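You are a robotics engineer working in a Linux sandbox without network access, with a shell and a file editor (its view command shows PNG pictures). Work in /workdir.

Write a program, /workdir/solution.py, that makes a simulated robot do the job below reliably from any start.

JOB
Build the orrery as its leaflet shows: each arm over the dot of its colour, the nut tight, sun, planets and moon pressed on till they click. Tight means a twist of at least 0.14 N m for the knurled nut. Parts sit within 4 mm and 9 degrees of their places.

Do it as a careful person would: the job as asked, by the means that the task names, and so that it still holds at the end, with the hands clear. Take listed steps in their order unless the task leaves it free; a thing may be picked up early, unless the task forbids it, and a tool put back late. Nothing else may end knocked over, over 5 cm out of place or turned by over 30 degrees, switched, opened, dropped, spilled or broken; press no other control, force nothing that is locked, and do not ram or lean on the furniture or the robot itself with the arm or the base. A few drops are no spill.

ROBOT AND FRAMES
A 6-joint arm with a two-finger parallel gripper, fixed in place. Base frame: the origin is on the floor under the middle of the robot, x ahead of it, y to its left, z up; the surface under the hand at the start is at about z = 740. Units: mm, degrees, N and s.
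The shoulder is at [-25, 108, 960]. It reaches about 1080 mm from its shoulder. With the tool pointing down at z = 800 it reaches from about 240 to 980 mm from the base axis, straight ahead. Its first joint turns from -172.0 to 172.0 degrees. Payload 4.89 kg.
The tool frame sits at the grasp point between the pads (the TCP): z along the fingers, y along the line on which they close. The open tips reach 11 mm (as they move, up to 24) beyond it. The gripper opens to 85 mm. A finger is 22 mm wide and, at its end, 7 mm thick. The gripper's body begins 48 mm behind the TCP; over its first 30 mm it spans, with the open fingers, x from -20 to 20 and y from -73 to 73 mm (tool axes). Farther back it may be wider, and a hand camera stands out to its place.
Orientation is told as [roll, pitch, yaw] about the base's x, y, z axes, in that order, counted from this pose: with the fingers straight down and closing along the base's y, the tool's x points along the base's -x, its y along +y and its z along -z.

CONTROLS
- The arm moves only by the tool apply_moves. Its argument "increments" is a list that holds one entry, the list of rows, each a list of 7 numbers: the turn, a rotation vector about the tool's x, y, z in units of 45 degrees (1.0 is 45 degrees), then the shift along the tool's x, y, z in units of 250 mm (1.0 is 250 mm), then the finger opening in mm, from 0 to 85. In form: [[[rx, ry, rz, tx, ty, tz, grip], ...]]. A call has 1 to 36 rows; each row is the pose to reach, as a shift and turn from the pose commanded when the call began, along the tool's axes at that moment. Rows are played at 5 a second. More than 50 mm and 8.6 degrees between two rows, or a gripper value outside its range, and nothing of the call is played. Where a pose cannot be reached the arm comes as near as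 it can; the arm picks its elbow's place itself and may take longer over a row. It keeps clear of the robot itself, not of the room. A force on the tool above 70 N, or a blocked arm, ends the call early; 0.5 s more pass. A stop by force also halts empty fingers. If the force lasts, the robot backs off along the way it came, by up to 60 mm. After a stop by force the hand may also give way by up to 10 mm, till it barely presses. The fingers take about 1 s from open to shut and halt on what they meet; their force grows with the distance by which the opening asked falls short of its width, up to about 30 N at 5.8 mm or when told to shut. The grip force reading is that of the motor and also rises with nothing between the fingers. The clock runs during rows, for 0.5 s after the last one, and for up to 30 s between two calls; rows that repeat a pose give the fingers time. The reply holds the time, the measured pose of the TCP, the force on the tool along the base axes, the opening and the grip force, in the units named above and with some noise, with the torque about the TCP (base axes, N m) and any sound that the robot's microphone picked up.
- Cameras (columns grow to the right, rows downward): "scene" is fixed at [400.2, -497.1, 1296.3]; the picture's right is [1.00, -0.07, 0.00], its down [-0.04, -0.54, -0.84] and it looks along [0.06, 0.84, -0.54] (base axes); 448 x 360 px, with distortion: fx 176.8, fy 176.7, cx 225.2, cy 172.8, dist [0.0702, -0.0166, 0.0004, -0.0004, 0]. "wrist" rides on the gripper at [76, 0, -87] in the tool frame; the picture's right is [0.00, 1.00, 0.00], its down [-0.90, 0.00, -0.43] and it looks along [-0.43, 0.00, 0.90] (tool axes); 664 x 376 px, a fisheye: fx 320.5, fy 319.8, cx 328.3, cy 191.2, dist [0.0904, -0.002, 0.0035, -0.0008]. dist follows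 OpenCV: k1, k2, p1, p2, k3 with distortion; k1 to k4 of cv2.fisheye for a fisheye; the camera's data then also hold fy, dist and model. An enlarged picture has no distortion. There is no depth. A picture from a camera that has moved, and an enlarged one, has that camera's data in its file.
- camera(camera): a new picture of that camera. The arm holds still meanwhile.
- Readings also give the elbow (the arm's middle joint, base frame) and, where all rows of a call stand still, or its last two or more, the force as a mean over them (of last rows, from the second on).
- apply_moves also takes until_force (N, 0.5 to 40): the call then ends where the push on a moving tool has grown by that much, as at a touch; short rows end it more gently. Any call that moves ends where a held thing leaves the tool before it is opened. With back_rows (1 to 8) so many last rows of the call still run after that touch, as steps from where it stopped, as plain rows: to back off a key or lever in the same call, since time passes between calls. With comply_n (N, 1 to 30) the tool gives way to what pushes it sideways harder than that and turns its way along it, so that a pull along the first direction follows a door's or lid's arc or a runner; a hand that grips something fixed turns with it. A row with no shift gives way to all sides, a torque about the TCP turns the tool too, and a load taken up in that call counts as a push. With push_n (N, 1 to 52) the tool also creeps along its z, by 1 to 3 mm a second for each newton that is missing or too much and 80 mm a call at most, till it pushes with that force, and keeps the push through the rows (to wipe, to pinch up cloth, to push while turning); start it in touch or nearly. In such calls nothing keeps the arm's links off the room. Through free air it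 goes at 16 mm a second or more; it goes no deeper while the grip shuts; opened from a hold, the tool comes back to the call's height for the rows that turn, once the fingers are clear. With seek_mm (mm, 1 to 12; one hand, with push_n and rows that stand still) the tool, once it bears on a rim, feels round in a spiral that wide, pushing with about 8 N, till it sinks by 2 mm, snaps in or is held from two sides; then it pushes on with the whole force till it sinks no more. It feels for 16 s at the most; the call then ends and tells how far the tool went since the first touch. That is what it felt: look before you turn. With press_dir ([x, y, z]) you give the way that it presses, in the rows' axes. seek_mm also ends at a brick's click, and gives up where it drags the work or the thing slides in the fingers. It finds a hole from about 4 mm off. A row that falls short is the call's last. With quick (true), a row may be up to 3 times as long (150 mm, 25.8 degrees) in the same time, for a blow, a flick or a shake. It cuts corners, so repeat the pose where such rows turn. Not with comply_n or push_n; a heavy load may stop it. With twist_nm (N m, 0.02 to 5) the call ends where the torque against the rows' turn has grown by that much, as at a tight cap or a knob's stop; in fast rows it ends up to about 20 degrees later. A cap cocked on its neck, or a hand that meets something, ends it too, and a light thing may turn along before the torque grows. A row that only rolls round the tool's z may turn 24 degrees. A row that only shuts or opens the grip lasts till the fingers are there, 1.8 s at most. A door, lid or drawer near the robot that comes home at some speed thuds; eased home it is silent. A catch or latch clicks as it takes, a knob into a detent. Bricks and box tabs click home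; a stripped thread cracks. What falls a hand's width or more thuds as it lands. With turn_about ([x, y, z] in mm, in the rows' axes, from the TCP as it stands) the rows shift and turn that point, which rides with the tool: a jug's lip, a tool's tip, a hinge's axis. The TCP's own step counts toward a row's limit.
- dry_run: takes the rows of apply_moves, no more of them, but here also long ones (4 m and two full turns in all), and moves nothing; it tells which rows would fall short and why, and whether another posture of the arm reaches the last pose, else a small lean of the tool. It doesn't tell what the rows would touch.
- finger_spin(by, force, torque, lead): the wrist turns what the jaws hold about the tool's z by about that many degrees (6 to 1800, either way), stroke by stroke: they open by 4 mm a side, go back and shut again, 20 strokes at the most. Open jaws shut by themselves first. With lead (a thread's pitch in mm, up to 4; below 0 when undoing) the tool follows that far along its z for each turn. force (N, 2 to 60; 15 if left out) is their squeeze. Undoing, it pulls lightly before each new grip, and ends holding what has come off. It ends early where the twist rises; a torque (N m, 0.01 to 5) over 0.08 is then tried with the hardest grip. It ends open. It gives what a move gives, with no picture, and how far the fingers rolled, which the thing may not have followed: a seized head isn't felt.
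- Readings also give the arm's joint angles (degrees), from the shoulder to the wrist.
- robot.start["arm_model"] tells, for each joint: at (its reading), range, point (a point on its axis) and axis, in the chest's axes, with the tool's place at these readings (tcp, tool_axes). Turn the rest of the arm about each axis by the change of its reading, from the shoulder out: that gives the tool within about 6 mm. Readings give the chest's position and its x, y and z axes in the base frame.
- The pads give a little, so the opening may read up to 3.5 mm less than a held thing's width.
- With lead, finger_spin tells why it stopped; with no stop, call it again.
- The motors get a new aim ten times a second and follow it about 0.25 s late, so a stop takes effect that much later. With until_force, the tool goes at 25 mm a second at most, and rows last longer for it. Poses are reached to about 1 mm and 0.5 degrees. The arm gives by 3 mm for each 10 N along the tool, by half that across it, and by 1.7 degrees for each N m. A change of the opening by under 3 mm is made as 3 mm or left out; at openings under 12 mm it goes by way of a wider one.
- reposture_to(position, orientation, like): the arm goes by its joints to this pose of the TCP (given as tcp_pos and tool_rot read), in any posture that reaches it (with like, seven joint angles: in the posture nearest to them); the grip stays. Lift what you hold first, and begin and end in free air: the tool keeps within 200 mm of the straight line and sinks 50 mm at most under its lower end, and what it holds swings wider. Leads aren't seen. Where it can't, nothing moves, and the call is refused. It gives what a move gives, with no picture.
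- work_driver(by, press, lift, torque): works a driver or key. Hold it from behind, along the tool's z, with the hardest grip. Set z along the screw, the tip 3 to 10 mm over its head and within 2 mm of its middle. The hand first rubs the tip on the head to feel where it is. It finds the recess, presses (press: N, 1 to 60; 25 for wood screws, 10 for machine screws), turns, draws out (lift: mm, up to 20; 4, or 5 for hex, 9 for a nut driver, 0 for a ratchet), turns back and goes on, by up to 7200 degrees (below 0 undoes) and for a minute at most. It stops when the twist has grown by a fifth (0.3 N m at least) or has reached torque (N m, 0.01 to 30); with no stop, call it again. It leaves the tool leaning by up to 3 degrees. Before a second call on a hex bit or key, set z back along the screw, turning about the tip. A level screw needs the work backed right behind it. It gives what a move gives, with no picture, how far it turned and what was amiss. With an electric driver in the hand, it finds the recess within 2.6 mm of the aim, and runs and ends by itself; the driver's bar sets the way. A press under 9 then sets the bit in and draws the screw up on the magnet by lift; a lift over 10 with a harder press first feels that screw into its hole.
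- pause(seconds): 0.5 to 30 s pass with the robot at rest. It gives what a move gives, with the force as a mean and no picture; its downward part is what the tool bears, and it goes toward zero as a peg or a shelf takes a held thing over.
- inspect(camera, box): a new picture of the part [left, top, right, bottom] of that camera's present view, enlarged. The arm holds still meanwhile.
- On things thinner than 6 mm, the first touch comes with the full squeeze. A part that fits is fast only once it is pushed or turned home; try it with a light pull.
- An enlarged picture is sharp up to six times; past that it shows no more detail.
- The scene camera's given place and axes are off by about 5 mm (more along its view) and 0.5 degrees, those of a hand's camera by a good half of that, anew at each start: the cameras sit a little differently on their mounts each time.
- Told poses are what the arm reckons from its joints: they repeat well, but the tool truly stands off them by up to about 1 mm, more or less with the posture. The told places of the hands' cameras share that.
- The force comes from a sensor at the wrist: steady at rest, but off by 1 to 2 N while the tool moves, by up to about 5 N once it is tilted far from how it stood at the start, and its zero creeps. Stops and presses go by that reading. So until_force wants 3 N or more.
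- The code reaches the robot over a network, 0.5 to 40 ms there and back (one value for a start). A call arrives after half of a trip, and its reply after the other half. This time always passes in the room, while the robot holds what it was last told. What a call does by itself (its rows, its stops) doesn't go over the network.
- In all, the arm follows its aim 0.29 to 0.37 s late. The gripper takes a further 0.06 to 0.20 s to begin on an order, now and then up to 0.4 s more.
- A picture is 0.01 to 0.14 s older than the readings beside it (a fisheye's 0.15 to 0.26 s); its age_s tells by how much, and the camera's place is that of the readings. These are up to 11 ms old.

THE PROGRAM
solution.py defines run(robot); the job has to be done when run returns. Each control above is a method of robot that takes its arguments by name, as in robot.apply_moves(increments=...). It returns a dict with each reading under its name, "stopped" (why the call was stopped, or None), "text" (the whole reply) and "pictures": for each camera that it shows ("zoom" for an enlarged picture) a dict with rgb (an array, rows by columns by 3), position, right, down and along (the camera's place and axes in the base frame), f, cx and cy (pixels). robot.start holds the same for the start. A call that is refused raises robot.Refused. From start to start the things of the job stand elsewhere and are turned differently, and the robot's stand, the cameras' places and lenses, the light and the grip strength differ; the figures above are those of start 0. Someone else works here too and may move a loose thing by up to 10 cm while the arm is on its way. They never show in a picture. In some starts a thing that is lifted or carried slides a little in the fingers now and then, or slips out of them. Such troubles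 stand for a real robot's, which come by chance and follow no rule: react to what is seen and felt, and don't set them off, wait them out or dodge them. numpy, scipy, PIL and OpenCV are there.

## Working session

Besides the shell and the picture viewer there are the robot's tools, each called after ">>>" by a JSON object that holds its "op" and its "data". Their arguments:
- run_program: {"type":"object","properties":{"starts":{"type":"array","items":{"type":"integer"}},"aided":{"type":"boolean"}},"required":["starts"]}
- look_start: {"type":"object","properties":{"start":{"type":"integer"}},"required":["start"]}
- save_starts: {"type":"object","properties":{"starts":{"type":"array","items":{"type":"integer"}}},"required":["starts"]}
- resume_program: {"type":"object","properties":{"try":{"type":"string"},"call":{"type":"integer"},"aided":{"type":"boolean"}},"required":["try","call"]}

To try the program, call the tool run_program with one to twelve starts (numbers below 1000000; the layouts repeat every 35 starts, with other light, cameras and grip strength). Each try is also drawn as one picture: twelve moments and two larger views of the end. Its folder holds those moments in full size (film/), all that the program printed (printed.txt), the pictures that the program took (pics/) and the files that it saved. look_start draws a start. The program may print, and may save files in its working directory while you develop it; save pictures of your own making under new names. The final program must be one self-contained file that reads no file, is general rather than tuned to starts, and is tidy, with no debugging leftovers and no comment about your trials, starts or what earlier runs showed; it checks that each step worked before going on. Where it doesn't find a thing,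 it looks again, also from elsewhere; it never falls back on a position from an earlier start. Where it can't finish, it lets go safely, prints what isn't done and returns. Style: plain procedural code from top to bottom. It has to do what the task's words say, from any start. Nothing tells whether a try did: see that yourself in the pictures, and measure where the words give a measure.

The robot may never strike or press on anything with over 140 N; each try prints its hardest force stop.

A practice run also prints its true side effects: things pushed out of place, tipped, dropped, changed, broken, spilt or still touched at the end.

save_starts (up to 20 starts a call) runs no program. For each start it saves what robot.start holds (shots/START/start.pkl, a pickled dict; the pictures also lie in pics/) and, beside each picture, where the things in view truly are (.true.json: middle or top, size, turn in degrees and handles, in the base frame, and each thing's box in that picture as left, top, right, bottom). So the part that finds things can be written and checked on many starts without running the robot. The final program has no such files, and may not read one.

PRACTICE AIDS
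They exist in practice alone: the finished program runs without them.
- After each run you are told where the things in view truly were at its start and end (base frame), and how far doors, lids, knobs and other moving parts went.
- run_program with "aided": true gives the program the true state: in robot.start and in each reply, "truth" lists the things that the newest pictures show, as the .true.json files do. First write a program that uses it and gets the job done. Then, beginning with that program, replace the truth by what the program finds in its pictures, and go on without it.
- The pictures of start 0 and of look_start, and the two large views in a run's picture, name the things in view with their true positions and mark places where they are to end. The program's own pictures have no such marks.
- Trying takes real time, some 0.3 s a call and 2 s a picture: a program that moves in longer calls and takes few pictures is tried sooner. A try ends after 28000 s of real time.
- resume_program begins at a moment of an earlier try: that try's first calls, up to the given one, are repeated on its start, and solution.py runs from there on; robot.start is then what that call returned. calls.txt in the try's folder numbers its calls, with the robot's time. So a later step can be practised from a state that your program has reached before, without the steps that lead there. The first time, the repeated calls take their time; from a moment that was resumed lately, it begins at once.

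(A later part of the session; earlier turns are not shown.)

```bash
cd /workdir && cat src/j_find.py src/k_grip.py
```

```text
# ---------------------------------------------------------------- finding things

SURVEY_HEIGHT = TABLE + 380.0


def survey_pose(pan, outer=False):
    radius, spin, lean = (800, 150, 22) if outer else (420, 0, 5)
    R = tool_frame(pan + spin, lean)
    return at_height(state.arm.origin + heading(pan) * radius, SURVEY_HEIGHT + 90) - R @ state.lens.eye, R


def rise_to_survey():
    """Takes the hand up, drawing it in first where it is far out."""
    if not reachable(at_height(state.p, SURVEY_HEIGHT), state.R):
        pan = pan_of(state.p)
        fly(at_height(state.arm.origin + heading(pan) * 600, 960), tool_frame(pan))
    move(at_height(state.p, max(state.p[2], SURVEY_HEIGHT)))


def calibrate(place):
    """Looks at the dial from several sides for its place and the camera's mount. Tells whether the views agree."""
    point, views, places = at_height(place, DIAL), [], []
    for yaw, lean, distance, raised in ((0, -5, 400, 0), (-110, 0, 290, 0), (0, -5, 290, 0), (110, 0, 290, 0), (60, 0, 300, 20)):
        pose = viewing_pose(point, distance, pan_of(point) + yaw, lean, raised)
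        if reachable(*pose) and move(*pose):
            views.append(close_view(point, 80))
            place, quality = fit_dial(views[-1], np.r_[place[:3], 0.0], 12)
            places.append(place)
            if quality < 0.5:
                return False
    place, mount, error = fit_mount(views, places)
    print('calibrate', place, mount, error) #dbg
    if error < 0.35:
        state.base, state.mount, state.dots = place, mount, read_dots(views, place)
    return error < 0.35


def find_base():
    rise_to_survey()
    first = pan_of(state.p)
    for offset in (0, 0, 30, 60, 20, -20, -50, -80, -40, 0):
        move(*survey_pose(np.clip(first + offset, -120, 120)))
        view = wide_view()
        place = spot_dial(view, on_level(view, view.centre, DIAL), 480)
        if place is not None:
            pixels = project(view, np.vstack([circle(at_height(place, TABLE), r)[:, :3] for r in (110, 140, 170, 200)]))
            state.wood = np.median(sample(log_colours(view), pixels)[shown(view, pixels)], 0)
            if calibrate(place):
                return
            rise_to_survey()
    raise Trouble("the orrery's base is not to be seen")


def base_in_place():
    """Tells whether the camera sees the dial about where it was, and if so takes the base's place from that."""
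    view = close_view(at_height(state.base, DIAL), 72)
    place, quality = fit_dial(view, state.base, 3)
    note('dial', [view], lambda v: dial_outline(place), quality, place - state.base) #dbg
    if quality > 0.48:
        state.base = place
    return quality > 0.48


def find_base_again():
    """Looks round about for a base that may have been moved."""
    middle = at_height(state.base, DIAL)
    for yaw, distance in ((0, 400), (70, 400), (-70, 450)):
        go_to_see(middle, distance, pan_of(middle) + yaw, 10, 8)
        place = spot_dial(close_view(middle, 190), middle, 140)
        if place is not None:
            point = at_height(place, DIAL)
            go_to_see(point, 320, pan_of(point), 0, 15)
            view = close_view(point, 75)
            place, quality = fit_dial(view, place, 4)
            note('dial moved', [view], lambda v: dial_outline(place), quality, place - state.base) #dbg
            if quality > 0.45:
                state.base = place + [0, 0, turn_of_dial(view, place)]
                forget_clutter(BASE_SHAPE + at_height(place, 0))
                return
    raise Trouble("the base is not where it was")


def turn_of_dial(view, place):
    """The multiple of 60 degrees to add to a dial's yaw for its dots to have their colours."""
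    costs = dot_costs([view], place)
    return 60.0 * np.argmin([sum(costs[(k + round(state.dots[colour] / 60)) % 6][i] for i, colour in enumerate(ARMS))
                             for k in range(6)])


def likely_places(part):
    """Where the survey may show a part, the likeliest first. Places amid tall things count less."""
    low = state.table | ((state.clutter > 0) & (state.clutter < TABLE + 20))
    low = cv2.dilate(low.astype(np.uint8), disc((part.width / 2 + 9) / CELL))
    found = sightings(state.survey, part, state.base, 580)
    for sighting in found:
        sighting.score *= 1.0 if low[cells(sighting.at)] else 0.3
    return sorted((one for one in found if one.score > 0.15), key=lambda sighting: -sighting.score)


def survey():
    """Pictures the whole table from above, maps it and notes roughly where the loose parts are."""
    rise_to_survey()
    pan, wide, state.survey = pan_of(at_height(state.base, DIAL)) + wrapped(6.0 * state.surveys, 17), [], []
    state.surveys += 1
    for outer, offsets in ((False, (44, 22, 0, -22, -44)), (True, (-30, -15, 0, 15, 30))):
        for offset in offsets:
            move(*survey_pose(pan + offset, outer))
            wide.append(wide_view())
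            state.survey.append(as_view(state.robot.inspect(camera="wrist", box=[158, 0, 498, 340])["pictures"]["zoom"]))
    map_clutter(wide + state.survey)
    loose = [part for part in state.parts.values() if not part.mounted]
    for part in loose:
        part.at = None
    for part in loose:
        for sighting in likely_places(part)[:1]:
            if sighting.score > 0.35:
                part.at, part.axes = sighting.at, turn(UP, sighting.yaw)
        print('survey', part.name, part.at) #dbg
    for part in state.parts.values():
        if part.mounted or (part.at is not None and part.kind != "sphere"):
            forget_clutter(cloud(part, part.at, part.axes))
    move(*survey_pose(pan))


def look_at(point, radius, without=None, count=2):
    """Enlarged pictures of a place from sides that nothing hides it from; with more than two, well over the fingers."""
    maps, options, views = obstacles(without), [], []
    for yaw in pan_of(point) + np.arange(-135, 136, 22.5):
        for lean in (0, 10, -12, -24):
            for farther in (0, 70):
                p, R = viewing_pose(point, 250 + 0.7 * radius + farther, yaw, lean, 9 * (count > 2))
                if within_reach(p, R):
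                    sight = unit(camera_at(p, R).eye - point)
                    ray = point + sight * np.arange(16, 200, 4.0)[:, None]
                    hidden = (maps.near[0][cells(ray)] > ray[:, 2]).sum()
                    cost = 3 * crowding(maps, p, R, hand_shape(round(state.grip))) + min(hidden, 6) + 0.03 * abs(lean) + farther / 100
                    options.append(Record(pose=(p, R), sight=sight, cost=cost, roll=posture(p, R).joints[5]))
    while options and len(views) < count:
        roll = posture(*state.aim).joints[5]
        best = min(options, key=lambda option: option.cost + abs(option.roll - roll) / 300)
        approach(*best.pose)
        views.append(close_view(point, radius))
        for option in options:
            option.cost += 0.3 * max(0.0, 34 - angle_between(option.sight, best.sight))
    return views


def close_fits(views, part, middle, radius):
    """Poses of a part that close views bear out."""
    for sighting in sightings(views, part, middle, radius)[:2]:
        fit = fit_sphere(views, part, sighting.at) if part.kind == "sphere" else fit_ring(views, part, sighting.at, sighting.yaw)
        note(part.name, views, lambda v: part_outline(part, fit[0], fit[1], v.eye), fit[2], fit[0], angle_between(fit[1][:, 2], UP)) #dbg
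        if fit[2] > 0.58:
            yield fit[:2]
    for at, axes, quality in fit_fallen(views, part, middle, radius)[:1]:
        note('fallen ' + part.name, views, lambda v: ring_outline(part, at, axes, v.eye), quality, at, tilt_of(axes)) #dbg
        if quality > 0.5:
            yield (at, axes) if is_lying(part, axes) else fit_ring(views, part, at, bearing(axes[:, 0]))[:2]


def look_for(part, at, axes):
    """Looks closely for a part near this pose, and notes its pose if it is there."""
    out = part.reach / 2 if part.kind == "arm" else 0.0
    middle, radius = at + axes[:, 0] * out, 50 + 0.8 * out
    views = look_at(at_height(middle, max(middle[2], TABLE) + 6), radius, part, 3 if part.fell and out else 2)
    for part.at, part.axes in close_fits(views, part, middle, radius) if views else []:
        forget_clutter(cloud(part, part.at, part.axes))
        return True
    note(part.name + ' not there', views, None, at) #dbg
    return False


def follow_up(part, found, views, middle, radius):
    """Looks closely at sightings of a part, then where the views may show it fallen. Tells whether it is found."""
    return (any(look_for(part, one.at, turn(UP, one.yaw)) for one in found)
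            or any(look_for(part, at, axes) for at, axes, _ in fit_fallen(views, part, middle, radius)[:3]))


def locate(part):
    """Finds a loose part: where it was last seen, round about there, or anywhere on the table."""
    if part.at is not None:
        last = part.at
        if look_for(part, last, part.axes):
            return
        part.at, last = None, at_height(last, TABLE + 10)
        radius = 170 + 0.5 * getattr(part, "reach", 0)
        views = look_at(last, radius, count=4)
        if views and follow_up(part, sightings(views, part, last, radius)[:2], views, last, radius):
            return
    if not part.fell and follow_up(part, likely_places(part)[:5], [], state.base, 580):
        return
    survey()
    part.at, part.fell = None, True
    if not follow_up(part, likely_places(part)[:6], state.survey, state.base, 580):
        raise Trouble(f"the {part.name} is not to be seen")


def see_held():
    """Measures from a picture how the held part sits in the fingers. Gives the picture."""
    part = state.held
    at, axes = held_pose()
    view = close_view(at + axes[:, 2] * (part.height if part.kind != "sphere" else -3), 33)

    def in_sight(*pose):
        outline = part_outline(part, *pose, view.eye)
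        return usable(view, outline, project(view, outline[:, :3])).sum() + 1

    def score(pose):
        return edge_score(view, part_outline(part, *pose, view.eye), 5.0) * min(in_sight(*pose) / expected, 1)

    def merit(place, frame, quality):
        return (quality * min(in_sight(place, frame) / expected, 1) - 0.03 * max(length(place - at) - 2, 0)
                - 0.007 * max(angle_between(frame[:, 2], axes[:, 2]) - 3, 0))

    aside, expected = unit(np.cross(at - view.eye, state.R[:, 1])), in_sight(at, axes)
    slid = [(at + aside * shift, axes) for shift in np.arange(-10, 10.1, 1.0)]
    turned = [(place, turn(hinge, angle) @ axes) for place, _ in slid
              for hinge in state.R.T[:2] for angle in (-30, -20, -10, 10, 20, 30)]
    fits = [fit_part([view], part, *start, [2, 0.5, 2, 3, 5, 4], frame=state.R)
            for start in ((at, axes), max(slid, key=score), max(turned, key=score))]
    fits.append(fit_part([view], part, at, axes, [1, 0.3, 0.2, 0.4, 0.4, 0.8], frame=state.R))
    print('held fits', np.array([merit(*fit) for fit in fits]) * 100) #dbg
    at, axes, quality = fits[np.argmax(np.add([merit(*fit) for fit in fits], [0.04, 0.01, 0, 0]))]
    note('held', [view], lambda v: part_outline(part, at, axes, v.eye), quality, state.R.T @ (at - held_pose()[0]), Rotation.from_matrix(state.R.T @ axes @ state.hold[1].T).as_rotvec(degrees=True)) #dbg
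    if quality < (0.33 if part.kind == "sphere" else 0.45):
        raise Trouble(f"the {part.name} does not sit in the fingers as it should")
    state.hold = state.R.T @ (at - state.p), state.R.T @ axes
    return view


# ---------------------------------------------------------------- taking and setting down
# A grasp has the tool's pose, how far short of it the hand may stop (leeway), the width between the pads,
# the least that this may come to, the opening beforehand, and a cost.

def ring_grasp(part, at, yaw, lean):
    """An arm is taken by the hub with one finger over its bar, the gear and the nut by the rim."""
    R, slope = tool_frame(yaw, lean), np.radians(abs(lean))
    offset = 7.0 if (part.kind == "gear" and lean) or (part.kind == "arm" and abs(lean) > 30) else 0.0
    tips = 5.2 + 2.5 * np.tan(slope) + offset / 12 if part.kind == "arm" else 2.0 + (11 - offset) * np.sin(slope)
    p = at_height(at, rest_level(at[2]) + tips) + R[:, 0] * np.sign(lean) * offset - R[:, 2] * tip_reach(part.width)
    return Record(p=p, R=R, width=part.width, least=part.width, cost=abs(lean) / 40, leeway=2.5)


def ball_grasp(part, at, axes, yaw, lean, inset=11.0, deepest=8.0):
    """The pads on the ball, at most inset from their lower long edge, with the fingers just clear of the ground."""
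    R, cos, sin = tool_frame(yaw, lean), np.cos(np.radians(lean)), abs(np.sin(np.radians(lean)))
    room = at[2] - rest_level(cloud(part, at, axes)[:, 2].min()) - 1.3
    inset = min(inset, room / (cos + sin)) if lean else inset
    deep = min((room - inset * sin) / cos, 0.8 * part.radius, deepest)
    p = at + R[:, 2] * (deep - tip_reach(part.width)) + R[:, 0] * np.copysign(11 - inset, lean)
    cost = abs(lean) / 40 + max(0.0, 4 - min(deep, inset, 22 - inset))
    return Record(p=p, R=R, width=part.width, least=part.width, cost=cost, leeway=max(deep / cos - 0.5, 2.5))


def loose_grasp(part, at, axes, yaw, lean, inset):
    """A grasp round a lying sphere and whatever of its sleeve comes between the pads. It may turn as they shut."""
    grasp = ball_grasp(part, at, axes, yaw, lean, inset)
    x, y, _ = ((cloud(part, at, axes) - grasp.p) @ grasp.R).T
    low, high = min(y[np.abs(x) < 12].min(), -part.radius), max(y[np.abs(x) < 12].max(), part.radius)
    grasp.p = grasp.p + grasp.R @ [0, (low + high) / 2, tip_reach(grasp.width) - tip_reach(min(high - low, grasp.width))]
    grasp.width, grasp.least = high - low, 2 * part.radius
    grasp.cost += min(abs(wrapped(yaw - bearing(axes[:, 2]), 180)) / 15, 3.5) + 0.5 * (inset != 11)
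    return grasp


def tilt_of(axes):
    return angle_between(axes[:, 2], UP)


def is_lying(part, axes):
    return tilt_of(axes) > (20 if part.kind == "sphere" else 7)


def tilted(part, axes, R, tilt):
    """The axes of a part in a tool with orientation R, turned the least way to this tilt. An arm's bar comes level."""
    if part.kind == "arm":
        axes = swing(axes[:, 0], at_height(axes[:, 0], 0)) @ axes
    hinge = np.cross(axes[:, 2], UP) if tilt_of(axes) < 160 else -R[:, 1]
    return turn(hinge, tilt_of(axes) - tilt) @ axes


def rest_level(z):
    """The height of what a thing rests on, given its lowest point as measured."""
    return TABLE if z < TABLE + 2.5 else z


def firm_grasps(part, at, axes):
    """The grasps that are good for mounting an upright part."""
    if part.kind == "arm":
        return [ring_grasp(part, at, bearing(axes[:, 0]) + side, lean) for side in (90, -90) for lean in (0, 12, -12, 24, -24)]
    if part.kind == "sphere":
        return [ball_grasp(part, at, axes, yaw, lean) for yaw in range(0, 360, 15) for lean in (0, 18, -18, -32, -42)]
    return [ring_grasp(part, at, yaw, lean) for yaw in range(0, 360, 15) for lean in (0, 18, -18, -32)]


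def all_grasps(part, at, axes):
    """The grasps that are good for moving a part to another place. Those askew of an arm's bar reach farther out."""
    grasps = []
    if part.kind != "sphere" and is_lying(part, axes):
        return grasps
    if part.kind == "arm":
        for askew in (-28, -20, -12, -5, 5, 12, 20, 28):
            for side, lean in ((90, 35), (90, -35), (-90, 35), (-90, -35)):
                grasps.append(ring_grasp(part, at, bearing(axes[:, 0]) + side + askew, lean))
                grasps[-1].cost += 4 + abs(askew) / 2
    if part.kind == "sphere" and not is_lying(part, axes):
        grasps = [ball_grasp(part, at, axes, yaw, lean, inset, deepest) for yaw in range(0, 360, 15)
                  for lean in (0, 18, -18, -32, 35) for inset, deepest in ((4, 8), (18, 8), (4, 2.5), (11, 2.5))]
        for grasp in grasps:
            grasp.cost += 1.0
    if part.kind != "sphere" or not 20 < tilt_of(axes) < 160:
        return grasps + firm_grasps(part, at, axes)
    return [loose_grasp(part, at, axes, bearing(axes[:, 2]) + off, lean, inset) for off in range(0, 360, 15)
            for lean, inset in ((0, 11), (0, 5), (0, 17), (15, 11), (-15, 11), (30, 11), (-30, 11), (45, 11), (-42, 11))]


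def leaning_grasps(part, at, axes):
    """Grasps of a lying sphere from which the hand can turn it upright, or on its side if it is upside down."""
    grasps, tilt = [], 75.0 if tilt_of(axes) > 120 else 0.0
    for yaw in range(0, 360, 30) if tilt_of(axes) > 168 else [bearing(axes[:, 2])]:
        for final in (38, 30, 45):
            lean = tilt_of(axes) - tilt - final
            grasps.append(ball_grasp(part, at, axes, yaw, lean))
            grasps[-1].cost += abs(final - 38) / 20 - abs(lean) / 40
            grasps[-1].tilt = tilt
    return grasps


def handles(part, at, axes):
    """Where a ring can be pinched: the line or spot between the pads, the width there and the way of closing."""
    drums = [(0, 0, 6 if part.kind == "gear" else 12, part.width)]
    if part.kind == "arm":
        drums += [(x, part.collar - 3, part.collar, 2 * COLLAR_RADIUS) for x in part.posts]
        drums += [(x, z, z + 6, 2 * POST_RADIUS) for x in part.posts for z in np.linspace(13, part.collar - 16, 3) if z > 12]
        for x in np.linspace(28, part.reach - 25, 3):
            core = at + np.linspace([x - 5, 0, 2], [x + 5, 0, 2], 7) @ axes.T
            yield from ((core, width, sign * axes[:, i]) for i, width in ((1, 8.0), (2, BAR_HEIGHT)) for sign in (1, -1))
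    for x, low, high, width in drums:
        core = at + np.linspace([x, 0, low], [x, 0, high], 7) @ axes.T
        yield from ((core, width, closing) for closing in heading(np.arange(0, 360, 15)) @ axes.T)
        if high - low > 10:
            yield from ((core[[3]], high - low, closing) for closing in (axes[:, 2], -axes[:, 2]))


def pinches(points, core, width, R, up):
    """Places for the tool, with a cost, where its pads close on core and its fingers clear the rest of points.

    The fingers also clear the table, both now and once the part is turned so that up points upwards.
    """
    boxes, reach = np.array(hand_boxes(width + 1.5) + hand_boxes(width + 12)), tip_reach(width)
    corners = np.array([[x, y * (width / 2 + 9), 0] for x in (11, -11) for y in (1, -1)]) @ R.T
    for aside in (0, 3, -3, 6, -6, 8.5, -8.5, 11, -11):
        end = core.mean(0) + R[:, 0] * aside
        room = min((((end + corners) @ normal).min() - floor - 1.1) / -(R[:, 2] @ normal)
                   for normal, floor in ((UP, TABLE), (up, (points @ up).min())))
        for deep in (deep for deep in (min(room, 8), 5.5, 3.3, 1) if 0.9 < deep <= room):
            p = end + R[:, 2] * (deep - reach)
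            x, _, z = ((core - p) @ R).T
            cover = np.mean((np.abs(x) < 9.2) & (z < reach - 1.8))
            if cover > 0.4:
                local = (points - p) @ R
                local[:, 1] = np.abs(local[:, 1])
                if not np.all((local[:, None] > boxes[:, 0] - [1, 0, 0]) & (local[:, None] < boxes[:, 1] + 1), -1).any():
                    yield 2 * (1 - cover) + abs(aside) / 12 + (8 - deep) / 5, p
                    break


def righting_grasps(part, at, axes):
    """Grasps of a fallen ring, each with the least tilt at which the hand can leave it on the table.

    From a small tilt it falls flat by itself; else it is laid on its side for the next grasp.
    """
    points, grasps = cloud(part, at, axes), []
    tilts = (0, 12, 24, 95) if part.kind == "arm" else (0, 15, 30, 45, 90)
    for core, width, closing in handles(part, at, axes):
        near = points[length(points - core.mean(0)) < 75]
        for lean in (0, 15, -15, 30, -30, 45, -45) if abs(closing[2]) < 0.45 else ():
            ahead = turn(closing, lean) @ unit(closing * closing[2] - UP)
            R = np.c_[np.cross(closing, ahead), closing, ahead]
            for tilt in tilts:
                up = UP @ tilted(part, axes, R, tilt) @ axes.T
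                places = list(pinches(np.vstack([near, points[(points @ up).argmin()]]), core, width, R, up)
                              if -ahead @ up > 0.67 and abs(closing @ up) < 0.4 else ())
                if places:
                    cost, p = min(places, key=lambda place: place[0])
                    cost += tilt / 10 + abs(lean) / 40 + 3 * abs(closing[2]) + 1.0 * (width < 13)
                    grasps.append(Record(p=p, R=R, width=width, least=width, tilt=tilt, cost=cost, leeway=2.5))
                    break
    return grasps


def best_grasp(part, grasps, maps, more_cost=None):
    """The grasp that is freest of other things, or None if none is within reach."""
    rated = []
    for grasp in grasps:
        if within_reach(grasp.p, grasp.R):
            grasp.cost += 5 * sum(length(p - grasp.p) < 15 and angle_between(R[:, 0], grasp.R[:, 0]) < 25 for p, R in part.failed)
            costs = {spare: crowding(maps, grasp.p, grasp.R, hand_shape(round(grasp.width), round(grasp.width + spare))) + fee
                     for spare, fee in ((11, 0.0), (6, 1.2))}
            spare = min(costs, key=costs.get)
            grasp.opening, grasp.cost = max(grasp.width + spare, 15), grasp.cost + costs[spare]
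            rated.append(grasp)
    best = None
    for grasp in sorted(rated, key=lambda one: one.cost):
        if best is None or grasp.cost < best.cost:
            grasp.cost += more_cost(grasp) if more_cost else 0.0
            best = grasp if best is None or grasp.cost < best.cost else best
    return best if best and best.cost < np.inf else None


def take(part, grasp):
    print('take', part.name, 'cost %.1f lean %.0f' % (grasp.cost, angle_between(grasp.R[:, 2], -UP)), grasp.opening, grasp.p) #dbg
    part.failed.append((grasp.p, grasp.R))
    state.grip = grasp.opening
    approach(grasp.p, grasp.R, grasp.leeway)
    set_grip(0)
    print('width', state.width, grasp.width) #dbg
    if not max(grasp.least - 4.5, 1.0) < state.width < grasp.width + 3.0:
        set_grip(grasp.opening)
        raise Trouble(f"the fingers did not close on the {part.name}")
    part.failed.pop()
    state.held, state.hold = part, (state.R.T @ (part.at - state.p), state.R.T @ part.axes)
    move(state.p + UP * 20, step=7)


def let_go():
    part = state.held
    part.at, part.axes = held_pose()
    state.held = None
    set_grip(state.width + 12)


def plan_setting_down(part, tilt, next_cost):
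    """A free spot and a turn in which to set the held part down, so that it is easy to take next."""
    maps, axes, best = obstacles(part), tilted(part, held_pose()[1], state.R, tilt), Record(cost=np.inf)
    body = np.vstack([hand_shape(round(state.width), round(state.width + 12)), cloud(part, *state.hold)[::3]])
    roll = posture(*state.aim).joints[5]
    for i, spot in enumerate(free_spots(part, 42 if part.kind == "sphere" else 55)):
        for yaw in range(0, 360, 20):
            turned = turn(UP, yaw) @ axes
            at = on_table(part, spot, turned)
            p, R = pose_for(state.hold, at, turned)
            if within_reach(p, R):
                cost = 0.06 * i + abs(posture(p, R).joints[5] - roll) / 500 + crowding(maps, p + UP * 2, R, body)
                if cost < best.cost:
                    cost += next_cost(at, turned)
                    best = Record(cost=cost, at=at, axes=turned) if cost < best.cost else best
        if best.cost < 0.06 * i + 0.8:
            break
    if best.cost == np.inf:
        raise Trouble(f"there is no room to set the {part.name} down")
    print('set down', part.name, 'cost %.1f' % best.cost, best.at) #dbg
    return best


def set_down(tilt, next_cost=lambda at, axes: 0.0):
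    """Sets the held part on a free spot of the table, with this tilt, and lets go of it."""
    part = state.held
    plan = plan_setting_down(part, tilt, next_cost)
    state.table[cells(plan.at)] = False
    approach(*pose_for(state.hold, plan.at + UP * 22, plan.axes))
    if part.kind == "sphere" and not tilt:
        see_held()
    axes = held_pose()[1]
    p, R = pose_for(state.hold, plan.at, swing(axes[:, 2], plan.axes[:, 2]) @ axes)
    if not reachable(p, R) or crowding(obstacles(part), p + UP * 2, R, hand_shape(round(state.width)), 0) > 3:
        p, R = pose_for(state.hold, on_table(part, plan.at, axes), axes)
    move(p + UP * 14, R)
    if move(p - UP * 8, R, step=2, until_force=3):
        raise Trouble("the table was not felt under the part")
    print('touch', state.p - p) #dbg
    if state.p[2] > p[2] + (10 if tilt else 6):
        raise Trouble("something stands where the part was to be set down")
    let_go()
```

```bash
cd /workdir && cat src/l_mount.py src/y_begin.py main.py build.py
```

```text
# ---------------------------------------------------------------- getting a part ready

def before(part):
    """The names of the parts that are mounted before this one."""
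    names = list(state.parts)
    return names[:names.index(part.name)]


def plan_mounting(part, hold, maps):
    """The axes in which a part, held so, is best mounted, with the cost of that."""
    at, axes = mounted_pose(part)
    at = at + UP * GEAR_DROP * (part.kind == "gear")
    body, best = hand_shape(round(part.width), round(part.width + 10)), Record(cost=np.inf)
    for yaw in range(0, 360, {"arm": 360, "gear": 60}.get(part.kind, 20)):
        p, R = pose_for(hold, at, turn(UP, yaw) @ axes)
        roll = posture(p, R).joints[5]
        if reachable(p, R, 15) and reachable(at_height(p, TABLE + 215), R, 6) and (part.kind == "arm" or abs(roll) < 120):
            cost = crowding(maps, p, R, body, 0.15) + abs(roll) / 1000
            best = Record(cost=cost, axes=turn(UP, yaw) @ axes) if cost < best.cost else best
    return best


def mounting_grasp(part, at, axes, maps):
    """The best grasp in which a part can be both taken and mounted."""
    grasps = [grasp for grasp in firm_grasps(part, at, axes) if part.kind != "nut" or grasp.R[2, 2] < -0.999]
    return best_grasp(part, grasps, maps, lambda grasp: plan_mounting(part, (grasp.R.T @ (at - grasp.p), grasp.R.T @ axes), maps).cost)


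def next_grasp(part, at, axes, maps):
    """The grasp that brings a part on: to stand it up if it lies, else to mount it."""
    if is_lying(part, axes):
        return best_grasp(part, (leaning_grasps if part.kind == "sphere" else righting_grasps)(part, at, axes), maps[0])
    return mounting_grasp(part, at, axes, maps[1])


def cost_of(grasp):
    return grasp.cost if grasp else 1000.0


def make_ready(part, dearest=np.inf):
    """Stands a part up and moves it into the clear as needed. Gives the grasp in which to mount it."""
    for moves in range(6):
        locate(part)
        maps = obstacles(part), obstacles(part, before(part))
        grasp, lying = next_grasp(part, part.at, part.axes, maps), is_lying(part, part.axes)
        easy = best_grasp(part, all_grasps(part, part.at, part.axes), maps[0]) if cost_of(grasp) > 4.5 else None
        print('ready?', part.name, 'lying' * bool(lying), '%.1f %.1f' % (cost_of(grasp), cost_of(easy))) #dbg
        if min(cost_of(grasp), cost_of(easy)) > dearest:
            raise Trouble("it is hemmed in, so others go first")
        if cost_of(easy) + 2.5 < cost_of(grasp) and moves < 3:
            take(part, easy)
            set_down(tilt_of(part.axes) if lying else 0.0,
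                     lambda at, axes: 0.0 if part.kind == "sphere" and not lying else cost_of(next_grasp(part, at, axes, maps)))
        elif grasp is None:
            break
        elif lying:
            take(part, grasp)
            set_down(grasp.tilt, lambda at, axes: cost_of(next_grasp(part, at, axes, maps)) if grasp.tilt > 60 else 0.0)
        else:
            return grasp
    raise Trouble(f"there is no way to take the {part.name} for mounting")


def make_room(part):
    """Moves a part away now if the parts mounted before it will leave no room to take it."""
    if part.at is None or cost_of(mounting_grasp(part, part.at, part.axes, obstacles(part, before(part)))) > 4.5:
        make_ready(part)


# ---------------------------------------------------------------- mounting

GEAR_DROP, THREAD_PITCH, THREAD_START = 40.0, 1.0, TABLE + 129


def mounted_axes(part):
    """The axes in which the held part is to go on the orrery."""
    plan = plan_mounting(part, state.hold, obstacles(part))
    print('mount plan', part.name, plan.cost) #dbg
    if plan.cost > 30:
        raise Trouble(f"there is no room to mount the {part.name} as it is held")
    return plan.axes


def line_up_ring(part):
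    """Brings the held ring over the column. Gives the tool's pose for any height of the ring's underside."""
    for _ in range(3):
        axes, yaw = mounted_axes(part), state.base[2]
        approach(*pose_for(state.hold, at_height(state.base, THREAD_TOP + 14), axes))
        if base_in_place():
            see_held()
            axes = turn(UP, state.base[2] - yaw) @ axes
            return lambda z: pose_for(state.hold, at_height(state.base, z), axes)
        find_base_again()
    raise Trouble("the base is not to be seen under the hand")


def sink(push, enough, rows=6):
    """Pushes the held part down till it is lower than enough or sinks no more. Gives its height."""
    for _ in range(12):
        start = held_pose()[0][2]
        stand(rows, push_n=push, comply_n=2, press_dir=-UP)
        print('sink', push, held_pose()[0][2] - enough, state.force) #dbg
        if not enough < held_pose()[0][2] < start - 0.6:
            break
    return held_pose()[0][2]


def mount_ring(part):
    """Slides the gear or an arm down the hexagonal column."""
    take(part, make_ready(part))
    pose_at = line_up_ring(part)
    move(*pose_at(THREAD_TOP + 8))
    if not move(*pose_at(HEX_TOP + 3), step=5, until_force=6):
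        raise Trouble(f"the {part.name} did not go over the thread")
    goal = part.seat + GEAR_DROP * (part.kind == "gear")
    p, R = pose_at(HEX_TOP + 2)
    for shift in 1.2 * heading(np.array([0, 180, 90, 270, 0])):
        if sink(7, HEX_TOP - 6, 5) < HEX_TOP - 3:
            break
        move(p + shift, R, step=3)
    else:
        raise Trouble(f"the {part.name} did not go on the column")
    if part.kind == "gear":
        move(at_height(state.p, state.p[2] + goal - held_pose()[0][2]), step=4, comply_n=2)
    elif sink(8, goal + 1, int(np.clip((held_pose()[0][2] - goal) / 3 + 6, 6, 34))) > goal + 1.5:
        sink(15, goal + 1)
    if held_pose()[0][2] > goal + 4:
        raise Trouble(f"the {part.name} stuck on the column")
    if held_pose()[0][2] < goal - 5 and part.kind == "arm":
        below = state.parts[before(part)[-1]]
        below.at, below.mounted, below.fell = None, False, True
        raise Trouble(f"the {below.name} is not under it")
    let_go()
    part.mounted, (part.at, part.axes) = True, mounted_pose(part)


def mount_nut(part):
    """Sets the nut on the thread and turns it till it is tight."""
    take(part, make_ready(part))
    pose_at = line_up_ring(part)
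    move(*pose_at(THREAD_TOP + 4))
    if sink(5, THREAD_START + 1, 12) > THREAD_TOP - 4:
        stand(10, push_n=8, seek_mm=3)
        print('nut seek', held_pose()[0][2], state.reply['text'][-200:]) #dbg
        if sink(5, THREAD_START + 1, 12) > THREAD_TOP - 4:
            raise Trouble("the nut did not go on the thread")
    let_go()
    p, R = pose_at(THREAD_START)
    for turns in range(2, 18, 2):
        move(*pose_at(max(THREAD_START + 2 - turns, part.seat + 2)))
        spin(720, torque=0.22)
        print('spin', held_pose()[0][2], state.reply['stopped']) #dbg
        if state.reply["stopped"]:
            break
    tight = "torque" in (state.reply["stopped"] or "")
    top, quality = measure_pin(state.parts["sun"], R)
    if not tight or (turns < 6 and (quality < 0.5 or top[2] > THREAD_TOP + 1.5)):
        take_nut_off(part, p, R)
        raise Trouble("the nut did not come tight on the arms")
    part.mounted, (part.at, part.axes) = True, mounted_pose(part)


def spin(degrees, **options):
    take_readings(state.robot.finger_spin(by=degrees, force=20, lead=np.sign(degrees) * THREAD_PITCH, **options))
    state.grip = state.width


def take_nut_off(part, p, R):
    """Unscrews the nut, with the hand about this pose, till it is held."""
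    approach(p, R)
    for _ in range(6):
        spin(-720)
        print('undo', held_pose()[0][2], state.reply['stopped'], state.width) #dbg
        if abs(state.width - part.width + 1) < 3:
            state.held, state.grip = part, 0.0
            move(state.p + UP * 25, step=5)
            return
        set_grip(part.width + 10)
        move(p, R)


def pin_outline(part, top, eye):
    if part.name == "sun":
        return placed(top_outline(state.parts["nut"]), top - UP * (THREAD_TOP - state.parts["nut"].seat), np.eye(3))
    collar = circle(top - UP * PIN_LENGTH, COLLAR_RADIUS)
    return np.vstack([collar, rod_sides(top - UP * 1.5, top - UP * 6, 2.0, eye, 6), circle(top, 1.35, count=12)])


def measure_pin(part, R):
    """The top of a sphere's pin, seen from either side of this orientation of the tool, and how well it is seen."""
    top, views = pin_place(part), []
    for side in (45, -45):
        go_to_see(top, 190, bearing(R[:, 1]) - 90 + side, min(np.degrees(np.arcsin(R[2, 0])), 0), 6)
        views.append(close_view(top - UP * 6, 28))
    top, quality = fit_anywhere(views, lambda x, view: pin_outline(part, x, view.eye), top, np.arange(-6, 7.0), 8)
    note('pin', views, lambda v: pin_outline(part, top, v.eye), quality, top - pin_place(part)) #dbg
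    return top, quality


def find_pin(part, R):
    top, quality = measure_pin(part, R)
    if quality < 0.5:
        find_base_again()
        raise Trouble(f"the pin for the {part.name} is not where it should be")
    return top


def check_pin(part, top, view):
    """The top of a pin, shifted level to where a later picture shows it, if it does."""
    shift, _ = best_shift([view], lambda _: pin_outline(part, top, view.eye), 4)
    seen, quality = fit_outline([view], lambda x, _: pin_outline(part, x, view.eye), top + shift, (1.0, 0.6, 0.35),
                                np.array([3, 3, 0.05]))
    print('pin again', quality, seen - top) #dbg
    return seen if quality > 0.75 else top


def work_onto_pin(part, top):
    """Slides the held sphere down its pin, rocking it so that it cannot stay cocked, and eases off the springy arm."""
    def depth():
        return top[2] - (held_pose()[0][2] - part.stem)

    sink(5, top[2] + part.stem - 3)
    print('on pin', held_pose()[0] - UP * part.stem - top, state.force, state.heard) #dbg
    if depth() < 1.5:
        stand(10, push_n=8, seek_mm=2, press_dir=-UP)
        print('seek', held_pose()[0] - UP * part.stem - top, state.reply['text'][-200:]) #dbg
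    if depth() < 1.5 or depth() > PIN_LENGTH + 9:
        raise Trouble(f"the {part.name} did not go on its pin")
    if "snap" not in state.heard:
        p, R = state.aim
        pivot = held_pose()[0] - UP * (part.stem - 3)
        rocks = [turn(heading(720 * share), 3.0 * np.sin(np.pi * share)) @ turn(UP, 10 * np.sin(2 * np.pi * share))
                 for share in np.linspace(0, 1, 25)[1:]]
        play([(pivot + rock @ (p - pivot), rock @ R) for rock in rocks], push_n=6, press_dir=-UP)
        print('rocked', held_pose()[0] - UP * part.stem - top, state.force, state.heard) #dbg
    if "snap" not in state.heard:
        if depth() < 5.5:
            raise Trouble(f"the {part.name} did not slide down its pin")
        stand(8, push_n=2, press_dir=-UP)
        print('eased', held_pose()[0] - UP * part.stem - top, state.force, state.heard) #dbg


def press_home(part):
    """Presses on the ball with the shut fingertips till it clicks, swaying as the post leans out under the load."""
    R = state.R if state.R[2, 2] < -0.99 else swing(state.R[:, 2], -UP) @ state.R
    p = part.at + UP * part.radius - R[:, 2] * tip_reach(0)
    move(at_height(state.p, p[2] + 16))
    move(p + UP * 16, R)
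    set_grip(0)
    if move(p - UP * 10, R, step=3, until_force=4):
        part.at, part.fell = at_height(part.at, TABLE), True
        raise Trouble(f"the {part.name} is not on its pin")
    outwards = unit(pin_place(part) - at_height(state.base, pin_place(part)[2]))
    for push in (14, 20, 25, 31, 38, 46):
        stand(6, push_n=push, comply_n=2, press_dir=-UP)
        print('press', push, state.p - p, state.force, state.heard, angle_between(state.R[:, 2], R[:, 2]), state.width) #dbg
        if "snap" not in state.heard and push >= 20:
            play([(state.p + outwards * shift, state.R) for shift in (0.7, 1.5, 2.2, 2.2, 1.1, 0, -0.8, -0.8, 0)],
                 push_n=push, press_dir=-UP)
            print('sway', push, state.p - p, state.force, state.heard) #dbg
        if "snap" in state.heard:
            break
    move(at_height(state.p, p[2] + 20), step=4)


def mount_sphere(part):
    """Puts a sphere on its pin and presses it on till it clicks."""
    take(part, make_ready(part))
    R = pose_for(state.hold, part.at, mounted_axes(part))[1]
    top = find_pin(part, R)
    approach(*pose_for(state.hold, top + UP * (part.stem + 15), R @ state.hold[1]))
    top = check_pin(part, top, see_held())
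    if tilt_of(held_pose()[1]) > 10:
        raise Trouble(f"the {part.name} has turned in the fingers")
    axes = swing(held_pose()[1][:, 2], UP) @ held_pose()[1]
    move(*pose_for(state.hold, top + UP * (part.stem + 3), axes))
    state.heard = ""
    work_onto_pin(part, top)
    let_go()
    if "snap" not in state.heard:
        press_home(part)
    if "snap" not in state.heard:
        raise Trouble(f"the {part.name} did not click")
    part.mounted, (part.at, part.axes) = True, mounted_pose(part)


# ---------------------------------------------------------------- the job

def begin(robot):
    state.robot, state.mount, state.held, state.heard = robot, np.zeros(6), None, ""
    take_readings(robot.start)
    state.grip = min(85.0, state.width)
    state.arm, state.lens = read_arm_model(robot.start), read_camera(robot.start)
    state.parts, state.surveys, state.random = make_parts(), 0, np.random.default_rng(0)


def free_hand():
    """After a mishap: sets down what is held, and opens the fingers."""
    for _ in range(4):
        try:
            if state.held:
                set_down(tilt_of(state.held.axes) if is_lying(state.held, state.held.axes) else 0.0)
        except Trouble as trouble:
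            print(f"Setting down: {trouble}.")
    if state.held:
        let_go()
    if state.grip < 20:
        move(state.p + UP * 15)
        set_grip(25)


def attempt(step, part, tries):
    """Does a step with a part, again if it goes wrong. Tells whether it is done."""
    for _ in range(tries):
        try:
            step(part)
            return True
        except (Trouble, state.robot.Refused) as trouble:
            print(f"{part.name.capitalize()}: {trouble}.")
            free_hand()
    return False


def build():
    find_base()
    survey()
    checkpoint() #dbg
    spheres = [part for part in state.parts.values() if part.kind == "sphere"]
    rings = [part for part in state.parts.values() if part.kind != "sphere"]
    awkward = [part for part in reversed(spheres) if not attempt(lambda one: make_ready(one, 10), part, 1)]
    for part in awkward:
        attempt(make_ready, part, 3)
    cleared_for = np.full(3, np.inf)
    while not rings[-1].mounted:
        part, *later = (ring for ring in rings if not ring.mounted)
        if length(state.base - cleared_for) > 10:
            cleared_for = state.base
            for other in later + spheres:
                attempt(make_room, other, 3)
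        part.tries += 1
        if not attempt(mount_nut if part.kind == "nut" else mount_ring, part, 1) and part.tries > 6:
            return
    checkpoint() #dbg
    for part in spheres:
        attempt(mount_sphere, part, 5)


def run(robot):
    robot = Spy(robot) #dbg
    begin(robot)
    try:
        build()
    except (Trouble, robot.Refused) as trouble:
        print(f"Stopped: {trouble}.")
    rise_to_survey()
    missing = [name for name, part in state.parts.items() if not part.mounted]
    print("Not mounted: " + ", ".join(missing) + "." if missing else "The orrery is built.")
"""build.py [final|main.py]: src/[a-y]_*.py (+ devlog) + main.py -> solution.py"""
import sys,glob
final=sys.argv[1:]==['final']
s=''.join(open(f).read() for f in sorted(glob.glob('src/[a-y]_*.py')))
if not final: s+=open('devlog.py').read()
s+=open(sys.argv[1] if sys.argv[1:] and not final else 'main.py').read()
if final: s=''.join(l for l in s.splitlines(True) if not l.rstrip().endswith('#dbg'))
open('solution.py','w').write(s)
```

```bash
cd /workdir && cat m_inject.py devlog.py fake2.py; (time python fake2.py 0 19) 2>&1 | tail -60
```

```text
_fly, _make_ready, _close_fits = fly, make_ready, close_fits
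def true_of(name):
    r = state.robot.camera(camera="wrist")
    if 'truth' not in r: return None
    things = r['truth']['things'] if isinstance(r['truth'], dict) else r['truth']
    name = {'gear': 'gear wheel', 'nut': 'knurled nut'}.get(name, name)
    return [(t.get('centre'), t.get('tilt')) for t in things if t['name'] == name]
def fly(p, R):
    part = state.held
    if part and part.name in state.to_drop:
        state.to_drop.remove(part.name)
        body = np.vstack([hand_shape(26), cloud(part, *state.hold)])
        way = way_over(cruising_heights(), body, *state.aim, p, R)
        n = int(state.rng.integers(min(4, len(way)), len(way) + 1))
        if n > 30: follow(way[:n - 10]); way = way[n - 10:]; n = 10
        p0, R0 = state.aim
        rows = [[*Rotation.from_matrix(R0.T @ R).as_rotvec(degrees=True) / 45, *R0.T @ (p - p0) / 250, 0 if i < n - 2 else part.width + 15] for i, (p, R) in enumerate(way[:n] + way[n - 1:n] * 4)]
        state.held = None; state.grip = part.width + 15
        take_readings(state.robot.apply_moves(increments=[np.array(rows).tolist()]))
        part.at, part.fell = at_height(state.p, TABLE), True
        state.robot.pause(seconds=1.5)
        raise Trouble(f"injected drop at {state.p}: {true_of(part.name)}")
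    _fly(p, R)
def close_fits(views, part, middle, radius):
    for at, axes in _close_fits(views, part, middle, radius):
        if part.name == 'nut' and state.nut_up is not None and is_lying(part, axes) and axes[:, 2] @ state.nut_up > 0:
            at, axes = at + axes[:, 2] * 12, axes * [1, -1, -1]
        yield at, axes
def make_ready(part, dearest=np.inf):
    if part.name == 'nut' and state.flip:
        state.flip = False
        _make_ready(part)
        grasp = best_grasp(part, [ring_grasp(part, part.at, yaw, -42) for yaw in range(0, 360, 15)], obstacles(part))
        take(part, grasp)
        R = turn(state.R[:, 1], 1) @ state.R
        sign = 1 if R[2, 2] < state.R[2, 2] else -1
        state.hold = state.hold
        move(state.p + UP * 60); move(state.p, turn(state.R[:, 1], sign * 8) @ state.R)
        set_down(88)
        part.fell, state.nut_up = True, part.axes[:, 2]
        grasp = _make_ready(part)
        print('Flipped nut?', true_of('nut'))
        state.nut_up = None
        return grasp
    return _make_ready(part, dearest)

def run(robot):
    robot = Spy(robot)
    begin(robot)
    state.rng = np.random.default_rng(int(abs(state.p[0] * 10)))
    state.to_drop = list(state.rng.choice([c + ' arm' for c in ARMS], 3, replace=False)) + ['gear'] * (state.rng.random() < 0.3)
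    state.flip, state.nut_up = state.rng.random() < 0.7, None
    print('Plan', state.to_drop, state.flip)
    try:
        build()
    except (Trouble, robot.Refused) as trouble:
        print(f"Stopped: {trouble}.")
    rise_to_survey()
    missing = [name for name, part in state.parts.items() if not part.mounted]
    print("Not mounted: " + ", ".join(missing) + "." if missing else "The orrery is built.")
import time, builtins, pickle
np.set_printoptions(precision=1,suppress=True,linewidth=200)
LOGF=open('log.txt','w')
def print(*a):
    n=getattr(getattr(state,'robot',None),'n',0)
    s=' '.join(('%.2f'%x if isinstance(x,float) else str(x)) for x in a)
    LOGF.write(f'{n} {s}\n'); LOGF.flush()
    if s[:1].isupper() or s[:2]=='!!': builtins.print(n,s)
class Spy:
    def __init__(s,r): s.r=r; s.n=0; s.start=r.start; s.Refused=r.Refused
    def __getattr__(s,k):
        f=getattr(s.r,k)
        def g(**a):
            x=f(**a); s.n+=1
            if k in ('inspect','camera'):
                with open('poses.pkl','ab') as fh: pickle.dump((s.n,state.p,state.R,state.width,getattr(state,'hold',None),getattr(state.held,'name',None),getattr(state,'base',None)),fh)
            if isinstance(x,dict):
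                if x.get('stopped') and 'as much as was asked' not in x['stopped'] and 'torque asked' not in x['stopped']: print('!!' if 'seek_mm' not in a else 'stop',x['stopped'][:150],x['tcp_pos'],x['grip_width'])
                if x.get('heard'): print('heard' if x['heard']=='snap' else '!! heard',x['heard'])
                if 'out of reach' in x.get('text',''): print('!! out of reach',x['tcp_pos'])
            return x
        return g
def note(tag,views,outline,*a):
    print('see',tag,*a)
    ims=[]
    for v in views:
        im=v.rgb.copy()
        if outline:
            o=outline(v)
            for u in project(v,o[o[:,6]>0,:3]):
                if np.all(np.abs(u)<5000): cv2.circle(im,(int(u[0]*16),int(u[1]*16)),28,(0,255,255),-1,cv2.LINE_AA,4)
        ims.append(cv2.resize(im,(500,500),interpolation=cv2.INTER_AREA))
    if ims: cv2.imwrite(f"n{state.robot.n:04d}_{tag.replace(' ','_')}.jpg",np.hstack(ims)[:,:,::-1])
def checkpoint():
    import pickle
    pickle.dump({k:v for k,v in vars(state).items() if k not in ('robot','survey','reply')},open(f'ck{state.robot.n}.pkl','wb'))
"""planner check on all layouts with oracle perception and a bare table: python fake2.py N.."""
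import sys,os,pickle,time,glob,numpy as np,cv2
args=sys.argv[1:]; sys.argv=sys.argv[:1]
exec(open('/workdir/fake.py').read().split('for n in map')[0])
for n in map(int,args):
    os.chdir('/workdir'); T=truth(n); os.makedirs(f'/tmp/f{n}',exist_ok=True); f0=start(n); os.chdir(f'/tmp/f{n}')
    M={}; exec(compile(SRC,'/workdir/solution.py','exec'),M); os.chdir('/workdir'); f=Fake(n,M); S=M['state']; b=T['orrery base']
    def find_base():
        S.base=np.r_[b['centre'][:2],b['yaw']].astype(float); S.dots=dict(purple=120.,orange=0.,red=240.,blue=60.,green=180.,black=300.)
    def survey():
        M['rise_to_survey'](); S.corner=S.base[:2]-720; S.clutter=np.zeros((720,720),np.float32); S.table=np.ones((720,720),bool); M['move'](*M['survey_pose'](M['pan_of'](np.r_[S.base[:2],0])))
        for i,p in enumerate(S.parts.values()):
            tp=dev.true_pose(T,p)
            p.at,p.axes=tp if tp else (np.array([560.+25*i,-150-(i%2)*60,740+(p.stem if p.kind=='sphere' else 0)]),np.eye(3))
    def cv(*a): f.pics+=1
    def locate(p): M['look_at'](p.at+[0,0,6],50,p); f.target=p
    def measure_pin(p,R):
        for side in (45,-45): M['go_to_see'](M['pin_place'](p),190,M['bearing'](R[:,1])-90+side,0,6)
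        return M['pin_place'](p),1.0
    M.update(find_base=find_base,survey=survey,close_view=cv,locate=locate,see_held=cv,base_in_place=lambda:True,note=lambda *a:None,checkpoint=lambda:None,measure_pin=measure_pin)
    t0=time.time(); M['run'](f); print('==',n,'sim',round(f.t),'pics',f.pics,'real',round(time.time()-t0),flush=True)
Traceback (most recent call last):
  File "/workdir/fake2.py", line 21, in <module>
    t0=time.time(); M['run'](f); print('==',n,'sim',round(f.t),'pics',f.pics,'real',round(time.time()-t0),flush=True)
                    ~~~~~~~~^^^
  File "/workdir/solution.py", line 2142, in run
    build()
    ~~~~~^^
  File "/workdir/solution.py", line 2099, in build
    attempt(mount_sphere, part, 5)
    ~~~~~~~^^^^^^^^^^^^^^^^^^^^^^^
  File "/workdir/solution.py", line 2070, in attempt
    step(part)
    ~~~~^^^^^^
  File "/workdir/solution.py", line 2026, in mount_sphere
    top = check_pin(part, top, see_held())
  File "/workdir/solution.py", line 1964, in check_pin
    shift, _ = best_shift([view], lambda _: pin_outline(part, top, view.eye), 4)
               ~~~~~~~~~~^^^^^^^^^^^^^^^^^^^^^^^^^^^^^^^^^^^^^^^^^^^^^^^^^^^^^^^
  File "/workdir/solution.py", line 385, in best_shift
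    outline = outline_of(view)
  File "/workdir/solution.py", line 1964, in <lambda>
    shift, _ = best_shift([view], lambda _: pin_outline(part, top, view.eye), 4)
                                                                   ^^^^^^^^
AttributeError: 'NoneType' object has no attribute 'eye'

real	0m30.659s
user	0m30.395s
sys	0m0.169s
```

```bash
cd /workdir && sed -i 's/measure_pin=measure_pin)/measure_pin=measure_pin,check_pin=lambda p,t,v:t)/' fake2.py && (python fake2.py 0 19 20 21 23 > /tmp/fa.txt 2>&1 & python fake2.py 25 26 29 31 32 33 > /tmp/fb.txt 2>&1; wait); cat /tmp/fa.txt /tmp/fb.txt | tail -60
```

```text
328 The orrery is built.
== 0 sim 617 pics 92 real 35
293 The orrery is built.
== 19 sim 567 pics 81 real 20
340 The orrery is built.
== 20 sim 661 pics 94 real 27
314 The orrery is built.
== 21 sim 598 pics 85 real 21
325 The orrery is built.
== 23 sim 636 pics 90 real 33
293 The orrery is built.
== 25 sim 562 pics 82 real 20
315 The orrery is built.
== 26 sim 613 pics 86 real 21
330 The orrery is built.
== 29 sim 641 pics 92 real 26
320 The orrery is built.
== 31 sim 620 pics 88 real 21
340 The orrery is built.
== 32 sim 648 pics 92 real 24
324 The orrery is built.
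== 33 sim 629 pics 90 real 27
```

```bash
cd /workdir && python build.py m_inject.py && python -c "import ast;ast.parse(open('solution.py').read())"
```

```text
(no output)
```

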